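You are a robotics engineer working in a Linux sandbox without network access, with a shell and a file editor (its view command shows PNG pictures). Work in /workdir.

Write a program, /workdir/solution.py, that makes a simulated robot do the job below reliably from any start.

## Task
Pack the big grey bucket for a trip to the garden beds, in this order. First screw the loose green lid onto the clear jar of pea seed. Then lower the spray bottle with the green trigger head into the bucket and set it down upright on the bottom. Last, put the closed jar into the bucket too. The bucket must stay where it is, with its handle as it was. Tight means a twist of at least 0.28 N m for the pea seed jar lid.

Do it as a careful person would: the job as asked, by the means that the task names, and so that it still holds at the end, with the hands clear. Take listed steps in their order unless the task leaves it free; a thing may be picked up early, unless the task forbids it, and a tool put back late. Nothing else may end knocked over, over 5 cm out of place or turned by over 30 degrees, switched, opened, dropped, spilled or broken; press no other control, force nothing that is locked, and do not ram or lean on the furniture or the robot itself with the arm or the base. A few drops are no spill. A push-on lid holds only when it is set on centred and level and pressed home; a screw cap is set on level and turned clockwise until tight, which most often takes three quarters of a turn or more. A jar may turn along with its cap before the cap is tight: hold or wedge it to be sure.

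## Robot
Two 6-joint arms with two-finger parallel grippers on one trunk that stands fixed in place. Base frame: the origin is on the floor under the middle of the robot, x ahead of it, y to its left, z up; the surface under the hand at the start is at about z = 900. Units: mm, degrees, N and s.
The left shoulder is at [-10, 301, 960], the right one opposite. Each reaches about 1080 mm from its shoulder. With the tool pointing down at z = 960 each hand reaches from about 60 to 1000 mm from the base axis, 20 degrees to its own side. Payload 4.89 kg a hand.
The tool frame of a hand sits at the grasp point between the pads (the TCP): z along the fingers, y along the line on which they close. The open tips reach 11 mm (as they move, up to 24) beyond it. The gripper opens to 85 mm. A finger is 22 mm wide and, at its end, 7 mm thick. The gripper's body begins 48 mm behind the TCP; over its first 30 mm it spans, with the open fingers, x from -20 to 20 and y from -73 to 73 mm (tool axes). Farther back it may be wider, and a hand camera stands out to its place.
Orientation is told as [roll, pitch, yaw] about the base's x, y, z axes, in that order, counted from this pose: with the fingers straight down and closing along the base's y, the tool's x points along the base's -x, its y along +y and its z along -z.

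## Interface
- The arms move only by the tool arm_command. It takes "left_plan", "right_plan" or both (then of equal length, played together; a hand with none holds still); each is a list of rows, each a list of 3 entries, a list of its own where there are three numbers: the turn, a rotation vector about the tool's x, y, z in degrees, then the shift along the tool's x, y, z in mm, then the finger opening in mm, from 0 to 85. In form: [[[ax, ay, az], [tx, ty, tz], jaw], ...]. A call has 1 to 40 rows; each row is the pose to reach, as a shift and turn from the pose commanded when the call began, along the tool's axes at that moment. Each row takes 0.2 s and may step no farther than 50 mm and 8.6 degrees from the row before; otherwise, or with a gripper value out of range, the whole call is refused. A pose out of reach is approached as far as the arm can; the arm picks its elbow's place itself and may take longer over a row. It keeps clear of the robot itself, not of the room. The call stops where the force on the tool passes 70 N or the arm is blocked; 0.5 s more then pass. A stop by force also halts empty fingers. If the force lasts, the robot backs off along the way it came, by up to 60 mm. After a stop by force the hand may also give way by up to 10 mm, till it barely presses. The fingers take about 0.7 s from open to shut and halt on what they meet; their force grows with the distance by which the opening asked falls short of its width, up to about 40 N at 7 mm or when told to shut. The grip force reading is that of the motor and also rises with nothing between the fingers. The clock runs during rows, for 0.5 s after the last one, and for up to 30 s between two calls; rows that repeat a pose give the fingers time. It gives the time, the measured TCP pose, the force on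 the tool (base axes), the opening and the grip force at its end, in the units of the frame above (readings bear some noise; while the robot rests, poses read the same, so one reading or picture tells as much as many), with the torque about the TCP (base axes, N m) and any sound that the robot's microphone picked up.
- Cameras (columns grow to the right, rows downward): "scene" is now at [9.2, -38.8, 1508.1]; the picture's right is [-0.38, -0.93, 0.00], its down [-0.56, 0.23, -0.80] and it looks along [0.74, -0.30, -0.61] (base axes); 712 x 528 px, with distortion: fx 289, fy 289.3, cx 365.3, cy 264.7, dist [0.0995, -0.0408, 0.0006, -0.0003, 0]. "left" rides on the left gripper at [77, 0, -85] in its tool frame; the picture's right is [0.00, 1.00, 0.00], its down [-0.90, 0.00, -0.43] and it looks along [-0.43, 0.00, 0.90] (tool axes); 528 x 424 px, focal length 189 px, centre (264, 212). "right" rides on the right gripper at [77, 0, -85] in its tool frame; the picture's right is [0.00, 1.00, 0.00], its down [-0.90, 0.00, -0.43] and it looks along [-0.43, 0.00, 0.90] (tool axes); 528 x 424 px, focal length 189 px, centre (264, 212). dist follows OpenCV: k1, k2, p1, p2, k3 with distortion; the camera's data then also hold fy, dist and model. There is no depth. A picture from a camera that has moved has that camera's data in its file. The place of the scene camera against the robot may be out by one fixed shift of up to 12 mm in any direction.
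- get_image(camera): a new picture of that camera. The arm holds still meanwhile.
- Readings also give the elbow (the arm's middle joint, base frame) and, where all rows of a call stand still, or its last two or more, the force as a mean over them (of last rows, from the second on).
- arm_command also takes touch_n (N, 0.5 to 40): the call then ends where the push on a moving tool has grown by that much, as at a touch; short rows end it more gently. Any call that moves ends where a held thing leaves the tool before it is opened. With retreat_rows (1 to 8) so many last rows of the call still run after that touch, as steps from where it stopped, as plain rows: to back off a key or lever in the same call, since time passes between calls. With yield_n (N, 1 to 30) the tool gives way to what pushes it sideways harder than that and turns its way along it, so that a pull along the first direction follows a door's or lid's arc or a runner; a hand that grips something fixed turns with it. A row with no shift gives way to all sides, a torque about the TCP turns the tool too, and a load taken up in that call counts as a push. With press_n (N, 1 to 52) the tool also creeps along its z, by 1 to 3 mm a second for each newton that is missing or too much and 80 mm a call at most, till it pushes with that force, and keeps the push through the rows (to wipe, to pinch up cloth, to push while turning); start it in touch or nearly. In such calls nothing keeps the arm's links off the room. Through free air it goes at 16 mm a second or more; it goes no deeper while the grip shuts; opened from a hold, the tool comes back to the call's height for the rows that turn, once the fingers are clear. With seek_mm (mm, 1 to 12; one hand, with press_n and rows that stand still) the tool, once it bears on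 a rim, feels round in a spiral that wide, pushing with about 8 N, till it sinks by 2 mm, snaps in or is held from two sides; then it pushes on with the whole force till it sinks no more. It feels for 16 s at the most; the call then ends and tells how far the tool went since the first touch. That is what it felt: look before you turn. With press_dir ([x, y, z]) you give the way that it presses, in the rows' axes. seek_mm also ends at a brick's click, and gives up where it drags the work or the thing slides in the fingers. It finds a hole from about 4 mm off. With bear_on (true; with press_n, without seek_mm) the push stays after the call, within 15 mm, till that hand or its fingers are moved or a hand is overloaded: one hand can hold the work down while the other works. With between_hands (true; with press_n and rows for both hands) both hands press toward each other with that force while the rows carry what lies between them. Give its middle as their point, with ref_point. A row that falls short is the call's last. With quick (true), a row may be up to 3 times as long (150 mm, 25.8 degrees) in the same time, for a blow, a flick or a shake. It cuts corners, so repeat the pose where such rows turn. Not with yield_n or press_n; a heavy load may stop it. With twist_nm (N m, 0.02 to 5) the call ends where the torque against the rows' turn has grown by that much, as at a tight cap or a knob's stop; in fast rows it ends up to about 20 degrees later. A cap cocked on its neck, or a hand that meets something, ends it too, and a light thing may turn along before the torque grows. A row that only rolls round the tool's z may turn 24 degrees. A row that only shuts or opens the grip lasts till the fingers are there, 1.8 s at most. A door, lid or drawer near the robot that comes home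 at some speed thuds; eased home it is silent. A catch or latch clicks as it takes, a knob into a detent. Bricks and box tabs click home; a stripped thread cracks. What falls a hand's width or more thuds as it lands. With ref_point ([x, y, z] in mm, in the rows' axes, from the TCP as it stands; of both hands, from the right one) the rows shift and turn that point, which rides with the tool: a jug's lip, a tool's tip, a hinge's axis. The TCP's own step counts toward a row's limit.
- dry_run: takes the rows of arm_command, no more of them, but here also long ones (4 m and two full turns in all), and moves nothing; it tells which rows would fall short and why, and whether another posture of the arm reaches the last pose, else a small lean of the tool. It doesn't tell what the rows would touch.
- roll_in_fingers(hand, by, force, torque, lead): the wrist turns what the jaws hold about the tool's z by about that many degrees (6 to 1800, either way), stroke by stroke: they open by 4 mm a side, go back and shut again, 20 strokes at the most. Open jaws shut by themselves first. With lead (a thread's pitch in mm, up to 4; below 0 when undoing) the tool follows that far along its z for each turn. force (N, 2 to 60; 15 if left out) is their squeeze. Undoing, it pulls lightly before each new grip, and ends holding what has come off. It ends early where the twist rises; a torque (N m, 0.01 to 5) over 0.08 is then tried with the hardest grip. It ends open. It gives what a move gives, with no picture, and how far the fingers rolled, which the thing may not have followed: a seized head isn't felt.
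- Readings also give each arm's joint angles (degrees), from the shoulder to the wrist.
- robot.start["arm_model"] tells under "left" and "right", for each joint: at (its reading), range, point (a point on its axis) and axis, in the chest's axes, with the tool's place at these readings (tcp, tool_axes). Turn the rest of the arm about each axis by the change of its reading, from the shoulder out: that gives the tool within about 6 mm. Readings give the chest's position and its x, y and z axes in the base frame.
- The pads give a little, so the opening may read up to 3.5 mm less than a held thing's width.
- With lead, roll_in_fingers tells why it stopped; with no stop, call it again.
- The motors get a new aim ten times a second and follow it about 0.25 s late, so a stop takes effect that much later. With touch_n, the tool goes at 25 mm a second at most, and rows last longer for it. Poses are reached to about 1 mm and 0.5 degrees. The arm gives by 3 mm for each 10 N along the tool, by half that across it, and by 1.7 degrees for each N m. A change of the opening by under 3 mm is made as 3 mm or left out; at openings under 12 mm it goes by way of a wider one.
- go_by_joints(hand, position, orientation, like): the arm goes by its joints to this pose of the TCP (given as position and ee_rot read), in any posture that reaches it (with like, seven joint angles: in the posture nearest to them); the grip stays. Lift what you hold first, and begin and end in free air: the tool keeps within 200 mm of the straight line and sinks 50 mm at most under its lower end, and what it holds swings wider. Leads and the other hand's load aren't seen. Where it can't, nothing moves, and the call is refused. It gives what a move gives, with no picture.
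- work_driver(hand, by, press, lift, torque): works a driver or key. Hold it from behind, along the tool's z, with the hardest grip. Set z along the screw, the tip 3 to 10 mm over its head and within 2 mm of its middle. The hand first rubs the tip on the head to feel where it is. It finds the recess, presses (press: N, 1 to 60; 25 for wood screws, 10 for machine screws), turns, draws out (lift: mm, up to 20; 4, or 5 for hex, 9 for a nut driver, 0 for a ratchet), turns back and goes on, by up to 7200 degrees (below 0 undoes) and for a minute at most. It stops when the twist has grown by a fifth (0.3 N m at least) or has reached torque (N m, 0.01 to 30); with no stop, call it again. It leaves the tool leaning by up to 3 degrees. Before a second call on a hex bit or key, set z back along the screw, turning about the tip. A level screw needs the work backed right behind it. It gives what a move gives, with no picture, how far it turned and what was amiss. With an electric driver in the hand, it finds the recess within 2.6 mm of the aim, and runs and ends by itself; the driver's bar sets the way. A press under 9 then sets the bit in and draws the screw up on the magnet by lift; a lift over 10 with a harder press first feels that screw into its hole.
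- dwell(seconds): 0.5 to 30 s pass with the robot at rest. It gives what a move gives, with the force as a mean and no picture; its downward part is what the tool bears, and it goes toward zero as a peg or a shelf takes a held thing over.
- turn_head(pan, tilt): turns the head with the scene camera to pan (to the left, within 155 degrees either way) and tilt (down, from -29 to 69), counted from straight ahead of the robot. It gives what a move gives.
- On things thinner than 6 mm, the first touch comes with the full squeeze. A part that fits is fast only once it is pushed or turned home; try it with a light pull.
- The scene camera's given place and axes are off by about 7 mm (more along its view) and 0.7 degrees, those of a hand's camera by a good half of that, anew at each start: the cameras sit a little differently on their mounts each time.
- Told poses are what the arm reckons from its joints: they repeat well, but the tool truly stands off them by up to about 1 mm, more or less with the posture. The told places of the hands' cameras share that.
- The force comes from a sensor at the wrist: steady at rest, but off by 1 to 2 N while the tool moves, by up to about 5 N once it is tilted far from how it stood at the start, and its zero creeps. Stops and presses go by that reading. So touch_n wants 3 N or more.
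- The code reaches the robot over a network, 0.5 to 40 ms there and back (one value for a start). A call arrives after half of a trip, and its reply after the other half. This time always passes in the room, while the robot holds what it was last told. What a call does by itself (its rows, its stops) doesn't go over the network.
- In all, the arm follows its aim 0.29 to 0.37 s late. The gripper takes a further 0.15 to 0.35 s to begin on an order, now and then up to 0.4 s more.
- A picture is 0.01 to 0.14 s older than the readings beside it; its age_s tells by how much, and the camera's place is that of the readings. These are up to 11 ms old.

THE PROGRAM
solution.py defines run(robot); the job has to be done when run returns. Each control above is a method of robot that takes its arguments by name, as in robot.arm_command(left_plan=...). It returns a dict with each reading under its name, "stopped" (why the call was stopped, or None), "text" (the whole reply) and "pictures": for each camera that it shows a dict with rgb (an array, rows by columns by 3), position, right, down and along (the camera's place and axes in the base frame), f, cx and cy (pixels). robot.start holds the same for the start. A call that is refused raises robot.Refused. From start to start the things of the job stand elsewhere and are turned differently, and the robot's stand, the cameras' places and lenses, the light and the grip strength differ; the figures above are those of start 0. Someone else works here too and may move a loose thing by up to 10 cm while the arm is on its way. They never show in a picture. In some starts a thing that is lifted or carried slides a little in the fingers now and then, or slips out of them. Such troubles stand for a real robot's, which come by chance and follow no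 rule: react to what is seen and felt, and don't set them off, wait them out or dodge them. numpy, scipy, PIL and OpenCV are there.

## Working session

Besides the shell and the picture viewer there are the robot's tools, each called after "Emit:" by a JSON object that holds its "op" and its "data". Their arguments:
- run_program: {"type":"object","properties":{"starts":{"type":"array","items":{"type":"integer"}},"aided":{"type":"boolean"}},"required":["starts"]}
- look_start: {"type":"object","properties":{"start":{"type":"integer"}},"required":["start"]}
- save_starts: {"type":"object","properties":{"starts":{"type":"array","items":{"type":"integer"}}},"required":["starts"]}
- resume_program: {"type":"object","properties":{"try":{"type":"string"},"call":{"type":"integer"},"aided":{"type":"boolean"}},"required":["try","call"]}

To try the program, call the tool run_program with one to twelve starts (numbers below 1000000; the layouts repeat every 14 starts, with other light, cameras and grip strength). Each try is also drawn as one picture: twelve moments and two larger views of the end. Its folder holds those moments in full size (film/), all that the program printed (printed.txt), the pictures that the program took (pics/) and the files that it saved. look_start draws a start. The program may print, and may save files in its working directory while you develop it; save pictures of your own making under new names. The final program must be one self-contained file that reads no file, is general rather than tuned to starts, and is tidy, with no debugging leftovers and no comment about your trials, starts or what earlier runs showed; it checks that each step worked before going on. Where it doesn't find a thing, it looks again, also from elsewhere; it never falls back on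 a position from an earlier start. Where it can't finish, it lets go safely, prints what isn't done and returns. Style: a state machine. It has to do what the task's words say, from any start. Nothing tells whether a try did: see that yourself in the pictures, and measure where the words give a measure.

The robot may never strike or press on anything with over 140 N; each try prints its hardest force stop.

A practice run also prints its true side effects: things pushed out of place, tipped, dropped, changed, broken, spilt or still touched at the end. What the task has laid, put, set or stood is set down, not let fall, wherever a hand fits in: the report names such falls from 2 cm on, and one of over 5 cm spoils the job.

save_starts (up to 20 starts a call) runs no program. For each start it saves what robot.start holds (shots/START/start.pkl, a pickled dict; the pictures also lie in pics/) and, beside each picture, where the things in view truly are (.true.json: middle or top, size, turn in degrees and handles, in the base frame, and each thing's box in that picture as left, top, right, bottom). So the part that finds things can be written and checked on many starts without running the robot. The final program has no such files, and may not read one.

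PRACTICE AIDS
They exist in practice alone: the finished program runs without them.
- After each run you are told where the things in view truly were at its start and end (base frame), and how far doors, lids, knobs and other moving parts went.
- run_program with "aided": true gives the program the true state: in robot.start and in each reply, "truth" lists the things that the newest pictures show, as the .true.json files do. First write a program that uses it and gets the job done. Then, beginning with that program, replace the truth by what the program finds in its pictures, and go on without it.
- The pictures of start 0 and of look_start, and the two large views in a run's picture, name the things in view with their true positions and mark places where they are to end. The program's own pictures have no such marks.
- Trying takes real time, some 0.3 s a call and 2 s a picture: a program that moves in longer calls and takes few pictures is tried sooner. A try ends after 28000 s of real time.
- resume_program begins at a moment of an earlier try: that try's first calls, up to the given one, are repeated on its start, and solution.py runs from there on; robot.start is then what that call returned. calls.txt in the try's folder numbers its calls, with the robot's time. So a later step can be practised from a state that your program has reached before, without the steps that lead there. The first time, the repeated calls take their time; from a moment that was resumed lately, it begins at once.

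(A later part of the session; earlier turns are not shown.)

```bash
cd /workdir; ls; ls runs | tail -20; cat dev/troubles.sh; dev/troubles.sh 031
```

```text
dev
pics
runs
shots
solution.py
src
src_v15
src_v20
src_v23
src_v26
src_v28
start0
029_start144
029_start145
029_start146
029_start147
030_start148
030_start149
030_start150
030_start151
030_start152
030_start153
030_start154
030_start155
031_start156
031_start157
031_start158
031_start159
031_start160
031_start161
031_start162
031_start163
#!/bin/bash
cd /workdir; for r in runs/$1_start*; do echo "--- $r"; grep -v '^ \|^==' $r/log.txt | cut -c1-170 | uniq -c | head -${2:-8}; done
--- runs/031_start156
      1 INJECTED [ 682.  -112.7  900.     0.    -0.   362.5] 180.41848377613218
      1 take_lid: INJECTED
      1 pack_bottle: the bottle slid in the fingers as it was lifted
      1 INJECTED [ 628.2  -83.5  934.    32.2  -84.  -159. ] 245.27626849392306
      1 pack_jar: INJECTED
      6 shift_jar: the jar is not in front of the hand
      1 Not done: packing the jar, the last check
--- runs/031_start157
      1 take_lid: the right arm was stopped: stopped in row 5 (right hand): the held thing left the tool; the commanded pose is now the measured one
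      1 seat_lid: the left arm was stopped: stopped in row 8 (left hand): the held thing left the tool; the commanded pose is now the measured one
      1 pack_bottle: the bottle slid in the fingers as it was lifted
      1 pack_jar: the right arm was stopped: stopped in row 6 (right hand): the held thing left the tool; the commanded pose is now the measured one
      1 Done: the lid is tight, and the bottle and the jar stand in the bucket.
--- runs/031_start158
      1 take_lid: the right arm was stopped: stopped in row 7 (right hand): the held thing left the tool; the commanded pose is now the measured one
      1 INJECTED [ 593.1 -117.2  934.    83.7  -33.2 -111.7] 185.57010002122487
      1 pack_jar: INJECTED
      2 shift_jar: the jar is not in front of the hand
      1 Done: the lid is tight, and the bottle and the jar stand in the bucket.
--- runs/031_start159
      1 INJECTED [584.5  21.1 934.  -85.7 -27.4 107.7] 188.01308374812683
      1 pack_jar: INJECTED
      1 Done: the lid is tight, and the bottle and the jar stand in the bucket.
--- runs/031_start160
      1 INJECTED [569.8 -10.8 900.    0.   -0.  361.3] 192.21426431756743
      1 take_lid: INJECTED
      2 pack_bottle: the bottle slid in the fingers as it was lifted
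      1 INJECTED [608.6 -27.9 934.  -79.3 -42.6 118.3] 159.46059861801405
      1 pack_jar: INJECTED
      1 shift_jar: the jar is not in front of the hand
      1 shift_jar: the right arm was stopped: stopped in row 7 (right hand): the held thing left the tool; the commanded pose is now the measured one
      4 shift_jar: the jar is not in front of the hand
--- runs/031_start161
      1 INJECTED [ 639.  -189.   900.     0.    -0.   422.8] 182.2618766210951
      1 take_lid: INJECTED
      1 INJECTED [ 502.4 -123.5  934.   -89.4  -10.5   96.7] 283.02359308364504
      1 pack_jar: INJECTED
      8 shift_jar: the jar is not in front of the hand
      1 Not done: packing the jar, the last check
--- runs/031_start162
      1 INJECTED [ 437.8 -176.8  934.   -76.6   47.3   58.3] 421.48192847510654
      1 pack_jar: INJECTED
     10 shift_jar: the jar is not in front of the hand
      1 Not done: packing the jar, the last check
--- runs/031_start163
      1 INJECTED [ 509.8 -243.3  934.   -90.     1.2   89.2] 302.8387884642578
      1 pack_jar: INJECTED
     10 shift_jar: the jar is not in front of the hand
      1 Not done: packing the jar, the last check
```

```bash
cd /workdir; wc -l src/*.py; cat src/f_job.py
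```

```text
  161 src/a_head.py
  401 src/b_vision.py
  119 src/c_room.py
  150 src/d_plan.py
  151 src/e_hand.py
  537 src/f_job.py
 1519 total


# ---------------------------------------------------------------------------------------------
# The job
# ---------------------------------------------------------------------------------------------
LID_SEATED = TABLE + 94.5                                # the height of the lid's lower edge as the thread begins
SNUG_TWIST, TIGHT_TWIST = 0.15, 0.38                     # N m; the latter has a margin over the 0.28 that is asked
SPARE_SPOTS = {"lid": lattice([570, 500], [300, 380, 220], [TABLE]),              # in front of the left shoulder
               "jar": lattice([500, 450, 560], [-30, 50, -110, -190], [TABLE])}   # in reach of both hands
MOST_VISITS = 12                                         # to any one state


def turned_about(place, heading, most):
    """A standing place at a heading, and at others that are farther and farther from it."""
    return [standing(*place.p, heading + by) for by in sorted(range(-most, most + 1, 20), key=abs)]


class Job:
    """The state machine. Each state is a method that returns the next."""

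    def __init__(self, robot):
        self.robot, self.readings, self.things = robot, dict(robot.start), {}
        self.left, self.right = (Hand(robot, side, self.readings, self.things) for side in ("left", "right"))
        self.scene = Camera(robot.start["pictures"]["scene"])
        self.calibrated, self.homes = set(), {}          # homes: where each thing was picked up
        self.bucket_from_head = None
        self.capped = self.closed = False                # whether the lid sits on the jar, and whether it is tight
        self.turned = self.free_torque = 0.0             # the lid's turn since it was seated; the zero of its twist

    def other(self, hand):
        return self.left if hand is self.right else self.right

    # ----- finding the things -----
    def find(self, name, view, unturned=False):
        """Looks for a thing near its last place, or all over the table if it has none."""
        known = self.things.get(name)
        bounds, floor = region(known and known.p), TABLE + (BUCKET_FLOOR if self.packed(name) else 0.0)
        finder = {"bucket": find_bucket, "bottle": find_bottle, "lid": find_lid,
                  "jar": find_closed_jar if self.capped else find_open_jar}[name]
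        if name in ("lid", "jar") and "bottle" in self.things and not known:
            view = view.without(HEAD_SHAPE, self.things["bottle"])
        if known and (name != "bottle" or unturned or self.packed(name)):
            return finder(view, bounds, floor, known.heading)
        return finder(view, bounds, floor)

    def packed(self, name):
        return (name != "bucket" and {name, "bucket"} <= self.things.keys()
                and apart(self.things[name].p, self.things["bucket"].p) < BUCKET_FOOT_RADIUS)

    def head_view(self):
        return View(self.robot.get_image(camera="scene")["pictures"]["scene"], self.scene)

    def overviews(self):
        """Pictures of the table, first from the head and then from the raised hands."""
        for pan, tilt in ((-10, 38), (-30, 42), (15, 45)):
            self.robot.turn_head(pan=pan, tilt=tilt)
            yield self.head_view()
        for hand, ys in ((self.left, (330, 100)), (self.right, (-450, -200, 0))):
            for y in ys:
                hand.travel(*(aim((x, y, 1330.0), 0.0, 15.0) for x in (680, 620, 560, 500)))
                view = hand.look()
                if y == ys[-1]:
                    hand.park()
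                yield view
        if "bucket" in self.things:
            self.right.travel(*self.lookouts(self.right, 0.0))
            yield self.right.look()

    def lookouts(self, hand, aside):
        """Aims from which a hand's camera sees down into the bucket."""
        middle = self.things["bucket"].p
        bearing = hand.arm.bearing(middle)
        eye = middle + (BUCKET_HEIGHT + 150.0) * UP + aside * toward(bearing + 90.0)
        return [camera_at(eye, bearing + turned, lean, bearing)
                for turned, lean in ((0, 0), (60, 15), (-60, 15), (130, 20), (-130, 20), (130, 35), (-130, 35))]

    def vantages(self, hand, name, turned, farther):
        if self.packed(name):
            return self.lookouts(hand, turned)
        place = self.things[name]
        height, leans, distance = {"lid": (8, (0, 15), 200), "jar": (95, (0, 15), 200),
                                   "bottle": (HEAD_MIDDLE, (20, 35), 190),
                                   "bucket": (BUCKET_HEIGHT, (30, 45), 310)}[name]
        target, heading = place.carry(height * UP), hand.arm.bearing(place.p) + turned
        return [vantage(target, heading + aside, lean, distance + farther + more)
                for more in (0, 70, 170) for aside in (0, 25, -25) for lean in leans]

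    def locate(self, hand, name, turned=0.0, farther=0.0):
        """Measures a thing from close by with a hand's camera, following it if it was moved."""
        for aside in (0.0, 30.0, -30.0, 0.0):
            expected = self.things[name]
            hand.travel(*self.vantages(hand, name, turned + aside, farther))
            sighting = self.find(name, hand.look())
            if sighting:
                self.things[name] = sighting.place
                if apart(sighting.place.p, expected.p) < 60.0:
                    return sighting
        del self.things[name]
        raise Trouble(f"the {name} is not to be seen")

    def locate_from_side(self, hand, name):
        """Measures a thing while looking across its heading, as nearly as the arm easily can."""
        place = self.things[name]
        across = wrap(2.0 * (place.heading + 90.0 - hand.arm.bearing(place.p))) / 2.0
        return self.locate(hand, name, np.clip(across, -55.0, 55.0))

    def confirm(self, name, view):
        """Has a last look at a thing that a hand is about to touch, and gives its place."""
        sighting, expected = self.find(name, view, unturned=True), self.things[name]
        if not sighting:
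            raise Trouble(f"the {name} is not in front of the hand")
        self.things[name] = sighting.place
        if apart(sighting.place.p, expected.p) > 12.0 or abs(wrap(sighting.place.heading - expected.heading)) > 10.0:
            raise Trouble(f"the {name} is not where it was")
        return sighting.place

    def check_bucket(self):
        """Makes sure that the head does not see the bucket elsewhere than when it was measured."""
        before, now = self.bucket_from_head, self.find("bucket", self.head_view())
        if before and now and apart(now.place.p, before.place.p) > 15.0:
            raise Trouble("the bucket is not where it was")

    def calibrate_camera(self, hand):
        """Sees the standing jar from several sides and distances to learn how the hand's camera sits."""
        place = calibrate(hand.camera, [self.locate(hand, "jar", turned, farther)
                                        for turned, farther in ((0, 60), (100, -40), (0, -40), (-100, 20))])
        if not place:
            raise Trouble("the jar did not keep its place")
        self.things["jar"] = place
        self.calibrated.add(hand)

    # ----- handling -----
    def choose_grip(self, hand, load, places):
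        """Of places that are all the same for a round thing, adopts the first with room to grip it. Tells that room."""
        self.things[load.name] = max(places, key=lambda place: hand.room_to_take(load, place))
        return hand.room_to_take(load, self.things[load.name])

    def face_jar(self, hand):
        """Chooses how a hand is to come down on the jar, and tells whether it can."""
        jar = self.things["jar"]
        return jar.tilt < 45.0 and self.choose_grip(hand, JAR, turned_about(jar, hand.arm.bearing(jar.p), 100)) > 12.0

    def take(self, hand, load):
        """Grips a standing thing and lifts it clear of the table."""
        name = load.name
        hand.travel(short_of(self.things[name].then(load.grip), STAND_OFF))
        hand.set_fingers(load.approach)
        tool = self.confirm(name, hand.look()).then(load.grip)
        hand.move(short_of(tool, 0.7 * STAND_OFF), short_of(tool, 0.0), step=5.0, touch_n=8.0)
        hand.set_fingers(0.0)
        NOTE("grip", hand.gap, hand.reading("wrist_force"), hand.reading("wrist_torque"))
        if abs(hand.gap - load.width) > 4.0:
            raise Trouble(f"the fingers missed the {name}")
        hand.load, self.homes[name] = load, self.things[name]
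        hand.go([raised(hand.aim, 25.0)], 8.0)
        if self.check_load(hand) > 10.0:
            raise Trouble(f"the {name} slid in the fingers as it was lifted")

    @staticmethod
    def holds(hand):
        return hand.load.name is not None and abs(hand.gap - hand.load.width) < 6.0

    def check_load(self, hand, view=None):
        """Makes sure that a hand still has its load and notes how it sits in the fingers.

        Tells how far the load slid: infinitely far if it cannot be made out.
        """
        load, view = hand.load, view or hand.look()
        if not self.holds(hand):
            raise Trouble(f"the {load.name} slipped out of the fingers")
        if load.shape is None:
            return 0.0
        sighting = find_in_hand(view, hand.tool, load.grip, load.shape,
                                BETWEEN_PADS_AND_TIPPING if load.name == "lid" else BETWEEN_PADS)
        NOTE("in hand", load.name, hand, sighting)
        if not sighting:
            return math.inf
        hand.load = load.by(sighting.place)
        return np.linalg.norm(sighting.place.p - load.grip.p)

    def set_down(self, hand, path):
        """Lowers the load along a path until the surface at its end bears it, lets go and withdraws."""
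        name, floor = hand.load.name, path[-1]
        hand.move(*(step for step in path if step[2] > floor[2] + 35.0), raised(floor, 30.0), step=5.0, touch_n=10.0)
        self.check_load(hand)
        touched = hand.follow([floor, raised(floor, -15.0)], step=2.0, touch_n=4.0)
        NOTE("touch", touched, hand.aim, hand.reading("wrist_force"))
        if not touched:
            raise Trouble(f"the {name} did not come to stand")
        self.things[name] = place_of(np.r_[hand.aim[:2], floor[2:5], hand.aim[5]])
        hand.set_fingers(hand.load.release)
        hand.load = NO_LOAD
        hand.withdraw()

    def put(self, hand, *spots):
        """Carries the load to the first of some aims on the table that it can get to, and leaves it there."""
        hand.travel(*(raised(spot, STAND_OFF) for spot in spots))
        spot = min(spots, key=lambda s: apart(s, hand.aim) + abs(wrap(s[5] - hand.aim[5])))
        self.check_load(hand)
        self.set_down(hand, [spot])

    def put_aside(self, hand, tilt, headings, next_load=None):
        """Puts the load down, tilted from upright, in a spare spot that also has room for the next grip on it."""
        def cramp(spot):
            later = hand.room_to_take(next_load, place_of(spot)) if next_load else ROOMY
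            return -min(later, hand.room([raised(spot, 10.0), raised(spot, STAND_OFF)]).min())

        name, spheres = hand.load.name, BODIES[hand.load.name].balls
        lowest = np.min(place_of(aim(np.zeros(3), 0.0, tilt)).carry(spheres[:, :3])[:, 2] - spheres[:, 3])
        spots = [aim(p - lowest * UP, heading, tilt) for p in SPARE_SPOTS[name] for heading in headings]
        self.put(hand, *sorted(spots, key=cramp)[:10])

    def stow(self, hand, plan):
        """Carries the load over the rim, planning anew if it slides, and stands it in the bucket."""
        legs = hand.legs_to(plan.path[0])
        while legs:
            hand.go(legs.pop(0))
            slide = self.check_load(hand)
            if slide > 5.0:
                plan = plan_lowering(hand.arm, hand.load, self.things, plan.path[0][5])
                NOTE("replan", plan.room, plan.path[0])
                if plan.room < TIGHT or math.isinf(slide):
                    raise Trouble(f"the {hand.load.name} has slid too far in the fingers")
                legs = hand.legs_to(plan.path[0])
        name = hand.load.name
        self.check_bucket()
        self.set_down(hand, plan.path)
        hand.set_fingers(85.0)
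        sighting = self.find(name, hand.look()) or self.locate(hand, name)
        self.things[name] = sighting.place
        if not self.packed(name):
            raise Trouble(f"the {name} does not stand in the bucket")

    def free(self, hand):
        """Puts back what a hand holds and takes the hand out of the way."""
        if self.holds(hand) and not (hand.load.name == "lid" and self.capped):
            hand.withdraw()
            self.put(hand, aim_of(self.homes[hand.load.name]))
        elif hand.opening < 85.0:
            hand.set_fingers(hand.load.release)
        hand.load = NO_LOAD
        hand.withdraw()
        if hand.aim[2] < TABLE + BUCKET_HEIGHT:
            hand.travel(*(raised(hand.aim, by) for by in (200.0, 150.0, 100.0, 50.0, 0.0)))
        hand.set_fingers(85.0)
        hand.park()

    def lay_lid(self, tilt):
        """Takes the lid with leaning fingers and puts it down in a clear spot, tilted from lying level."""
        hand, lid, load = self.left, self.things["lid"], LID.by(corner_grip(45.0))
        places = turned_about(lid, 0.0, 180)
        if lid.tilt > 45.0:
            places = [lid, on_side(lid.carry(LID_HEIGHT * UP), 0.0, lid.heading + 180.0)]
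        if self.choose_grip(hand, load, places) < TIGHT:
            raise Trouble("there is no room to take the lid")
        self.take(hand, load)
        self.put_aside(hand, tilt, range(90, 271, 15))

    def twist(self):
        """The torque with which the lid resists a clockwise turn, in N m."""
        hand = self.left
        lever = (hand.tool.p - hand.aim[:3]) / 1000.0
        return (hand.reading("wrist_torque") + np.cross(lever, hand.reading("wrist_force")))[2] - self.free_torque

    def stroke(self):
        """The headings between which the left hand can turn the lid clockwise without meeting anything."""
        hand = self.left
        above = aim(at_height(self.things["jar"].p, LID_SEATED), hand.aim[5])
        wrist = hand.arm.solve(place_of(above).then(hand.load.grip), False)[0][6]
        headings = above[5] - wrist + np.arange(165.0, -166.0, -5.0)
        tools = place_of(aim(above[:3], headings[:, None])).then(hand.load.grip)
        others = {name: self.things[name] for name in ("bucket", "bottle")}
        clear = hand.arm.room(tools, others, hand.gap)[:, 0] > 12.0
        runs = [list(run) for free, run in itertools.groupby(range(len(clear)), clear.__getitem__) if free]
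        longest = max(runs, key=len, default=[])
        if len(longest) < 6:
            raise Trouble("there is no room to turn the lid")
        return headings[longest[0]], headings[longest[-1]]

    def regrip_lid(self, back):
        """Lets go of the seated lid and grips it afresh, squarely and so far anticlockwise."""
        hand, lid = self.left, self.left.aim
        hand.set_fingers(LID.release)
        hand.load = LID
        hand.go([lid, lid + (0, 0, 0, 0, 0, back)])
        hand.set_fingers(0.0)

    # ----- states -----
    def survey(self):
        self.left.park()
        self.right.park()
        missing = [name for name in ("bucket", "bottle", "jar", "lid")[:3 if self.capped else 4]
                   if name not in self.things]
        for view in self.overviews() if missing else ():
            for name in list(missing):
                sighting = self.find(name, view)
                if sighting:
                    self.things[name] = sighting.place
                    missing.remove(name)
            if not missing:
                break
        if "lid" in self.homes and not self.closed and ("jar" if self.capped else "lid") in missing:
            self.capped, self.turned = not self.capped, 0.0      # a lid that fell may have come down on the jar
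        if missing:
            raise Trouble("not found: " + ", ".join(missing))
        return self.measure

    def measure(self):
        hand = self.right
        self.bucket_from_head = self.find("bucket", self.head_view())
        if hand not in self.calibrated:
            self.calibrate_camera(hand)
        elif not self.packed("jar"):
            self.locate(hand, "jar")
        self.locate(hand, "bucket")
        if not self.packed("bottle"):
            self.locate(hand, "bottle")
        if not self.closed:
            hand.park()
            if self.left not in self.calibrated:
                self.calibrate_camera(self.left)
            if not self.face_jar(self.left):
                return self.shift_jar
            return self.hold_jar if self.capped else self.take_lid
        if not self.packed("bottle"):
            return self.pack_bottle
        return self.inspect if self.packed("jar") else self.pack_jar

    def shift_jar(self):
        """Leaning fingers stand the jar in a spare spot. A fallen jar that leaves no room for that is laid there."""
        jar = self.things["jar"]
        fallen = jar.tilt > 45.0
        if fallen:
            grips = [(45, 0, 0)] + [(lean, camera, heading) for heading in (0, 20, -20)
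                                    for lean, camera in ((90, 0), (90, 180), (65, 0), (115, 180))]
        else:
            grips = [(45, 180, heading) for heading in range(0, 360, 20)]
        ways = [(hand, GLASS.by(glass_grip(*grip)), grip[0]) for grip in grips for hand in (self.right, self.left)]
        hand, load, lean = max(ways, key=lambda way: min(way[0].room_to_take(way[1], jar), ROOMY / 2))
        self.other(hand).park()
        jar = (self.locate_from_side if fallen else self.locate)(hand, "jar").place
        if (jar.tilt > 45.0) != fallen or hand.room_to_take(load, jar) < TIGHT:
            raise Trouble("the jar cannot be taken as it is")
        self.take(hand, load)
        tilt, next_load = (0.0, JAR) if lean == 45 else (-90.0, GLASS)
        self.put_aside(hand, tilt, jar.heading + np.array([0, 20, -20, 40, -40, 60, -60]), next_load)
        self.free(hand)
        return self.measure

    def take_lid(self):
        hand = self.left
        lid = self.locate(hand, "lid")
        if lid.place.tilt < 45.0 and is_hollow(lid):
            return self.turn_lid_over
        if lid.place.tilt > 45.0 or self.choose_grip(hand, LID, turned_about(lid.place, 0.0, 80)) < 10.0:
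            return self.shift_lid
        self.take(hand, LID)
        return self.hold_jar

    def turn_lid_over(self):
        self.lay_lid(-124.0)                             # on its edge and past its balance, it settles top up
        return self.take_lid

    def shift_lid(self):
        self.lay_lid(0.0)
        return self.take_lid

    def hold_jar(self):
        hand = self.right
        others = {name: self.things[name] for name in ("bucket", "bottle")}

        def approach(heading):
            return np.array([aim(at_height(self.things["jar"].p - back * toward(heading), TABLE + up),
                                 heading + 180.0, LEVEL_LEAN, heading) for back, up in ((100, 150), (70, 59), (0, 59))])

        def room(heading):
            path = raised(between(approach(heading), (3, 3)), 10.0)
            return min(room_along(hand.arm, path, NO_LOAD, others, 85.0, True).min(), 35.0)

        heading = max((30, 40, 20, 50, 10, 60, 0, 70, 80), key=room)
        NOTE("hold", heading, room(heading))
        if room(heading) < TIGHT:
            raise Trouble("there is no room to hold the jar")
        if not hand.flipped:
            hand.change_posture(WRIST_TURNED, True)
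        hand.travel(approach(heading)[0])
        self.confirm("jar", hand.look())
        hand.move(approach(heading)[1], step=20.0)
        hand.move(approach(heading)[2], step=5.0, touch_n=6.0)
        hand.set_fingers(0.0)
        if abs(hand.gap - 2.0 * JAR_RADIUS) > 4.0:
            raise Trouble("the fingers missed the jar")
        return self.reach_lid if self.capped else self.seat_lid

    def seat_lid(self):
        hand = self.left
        self.check_load(hand)
        heading = self.stroke()[0]
        hand.travel(aim(at_height(self.things["jar"].p, LID_SEATED + 55.0), heading))
        view = hand.look()
        self.check_load(hand, view)
        seat = aim(at_height(self.confirm("jar", view).p, LID_SEATED), heading)
        hand.move(raised(seat, 22.0), step=10.0)
        self.check_load(hand)
        hand.move(raised(seat, 18.0), step=10.0)
        self.free_torque += self.twist()
        touched = hand.follow([raised(seat, -10.0)], step=2.0, touch_n=4.0)
        NOTE("seat", touched, hand.aim, hand.reading("wrist_force"))
        if touched and hand.aim[2] > LID_SEATED + 4.0:
            hand.keep_still(press_n=8.0, press_dir=(-UP @ hand.tool.R).tolist(), seek_mm=5.0)
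            NOTE("seek", hand.aim, hand.reading("wrist_force"))
        if not (touched and self.holds(hand)) or hand.aim[2] > LID_SEATED + 4.0:
            raise Trouble("the lid did not go over the jar's neck")
        self.capped, self.turned = True, 0.0
        del self.things["lid"]
        if np.linalg.norm(hand.load.grip.p - LID.grip.p) > 3.0:
            self.regrip_lid(0.0)
        return self.screw_lid

    def reach_lid(self):
        hand = self.left
        hand.load = LID
        heading = self.stroke()[0]
        hand.travel(aim(at_height(self.things["jar"].p, LID_SEATED + STAND_OFF), heading))
        seat = aim(at_height(self.confirm("jar", hand.look()).p, LID_SEATED - 2.0), heading)
        hand.set_fingers(LID.approach)
        hand.move(raised(seat, 30.0), seat, step=5.0, touch_n=6.0)
        self.free_torque += self.twist()
        hand.set_fingers(0.0)
        return self.screw_lid

    def screw_lid(self):
        hand = self.left
        first, last = self.stroke()
        used, snug = 0.0, False
        for _ in range(60):
            if not self.holds(hand):
                raise Trouble("the fingers lost the lid")
            if self.twist() > TIGHT_TWIST or self.turned > 900.0:
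                break
            if used > first - last - 10.0:
                self.regrip_lid(used)
                used = 0.0
            before, tool = hand.aim, hand.tool
            axis = -UP @ tool.R
            if snug:
                angles, options = [2.0, 4.0, 4.0, 4.0], {}
            else:
                angles = np.arange(5.0, min(first - last - used, 91.0), 5.0)
                options = {"press_n": 6.0, "press_dir": axis.tolist(), "twist_nm": SNUG_TWIST}
            stopped = hand.command(np.outer(angles, axis), np.zeros((len(angles), 3)),
                                   ref_point=tool.local(before[:3]).tolist(), **options)
            step = wrap(before[5] - hand.aim[5])
            self.turned, used, snug = self.turned + step, used + step, bool(stopped) or abs(self.twist()) > SNUG_TWIST
            hand.trail = []
            NOTE("twist", self.turned, self.twist(), hand.aim[2], snug, self.right.reading("wrist_torque")[2])
        self.closed = self.twist() > TIGHT_TWIST and self.turned > 120.0
        if self.closed:
            return self.leave_jar
        hand.go([hand.aim, hand.aim + (0, 0, 0, 0, 0, used)])
        self.turned -= used
        self.capped = bool(hand.follow([raised(hand.aim, 30.0)], step=2.0, touch_n=5.0))
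        hand.trail = []
        raise Trouble("the lid's thread did not take")

    def leave_jar(self):
        self.free(self.left)
        self.free(self.right)
        return self.measure

    def pack_bottle(self):
        hand = self.right
        self.locate_from_side(hand, "bottle")
        plan = max((plan_head_grip(hand.arm, self.things, side, camera) for side in (0, 180) for camera in (0, 180)),
                   key=lambda p: p.room)
        NOTE("plan", plan.room, plan.path[0], short_of(plan.load.grip, 0.0))
        if plan.room < 0.0:
            raise Trouble("there is no way into the bucket for the bottle")
        self.take(hand, plan.load)
        self.stow(hand, plan)
        return self.pack_jar

    def pack_jar(self):
        plans = {hand: plan_lowering(hand.arm, JAR, self.things) for hand in (self.right, self.left)}
        hand = self.right if plans[self.right].room > plans[self.left].room - 2.0 else self.left
        NOTE("plan", hand.side, plans[hand].room, plans[hand].path[0])
        if plans[hand].room < TIGHT:
            raise Trouble("there is no room for the jar beside the bottle")
        self.other(hand).park()
        self.locate(hand, "jar")
        if not self.face_jar(hand):
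            return self.shift_jar
        self.take(hand, JAR)
        self.stow(hand, plans[hand])
        return self.inspect

    def inspect(self):
        self.left.park()
        self.locate(self.right, "bottle")
        if not (self.packed("bottle") and self.packed("jar")):
            raise Trouble("bottle and jar do not both stand in the bucket")
        self.right.park()
        print("Done: the lid is tight, and the bottle and the jar stand in the bucket.")
        return None

    def recover(self):
        self.free(self.left)
        self.free(self.right)
        for name in [name for name in self.things if name != "bucket" and not self.packed(name)]:
            del self.things[name]
        return self.survey

    def give_up(self):
        for hand in (self.left, self.right):
            try:
                self.free(hand)
            except Exception as trouble:
                print(f"give_up: {trouble}")
        steps = {"screwing the lid on": self.closed, "packing the bottle": self.packed("bottle"),
                 "packing the jar": self.packed("jar"), "the last check": False}
        print("Not done: " + ", ".join(step for step, done in steps.items() if not done))
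        return None

    def run(self):
        state, visits = self.survey, Counter()
        while state:
            NOTE("state", state.__name__, self)
            visits[state] += 1
            try:
                state = state() if visits[state] <= MOST_VISITS else self.give_up()
            except Exception as trouble:                 # a refused call or a failed fit is a setback like any other
                print(f"{state.__name__}: {trouble}")
                state = self.recover


def run(robot):
    Job(robot).run()
```

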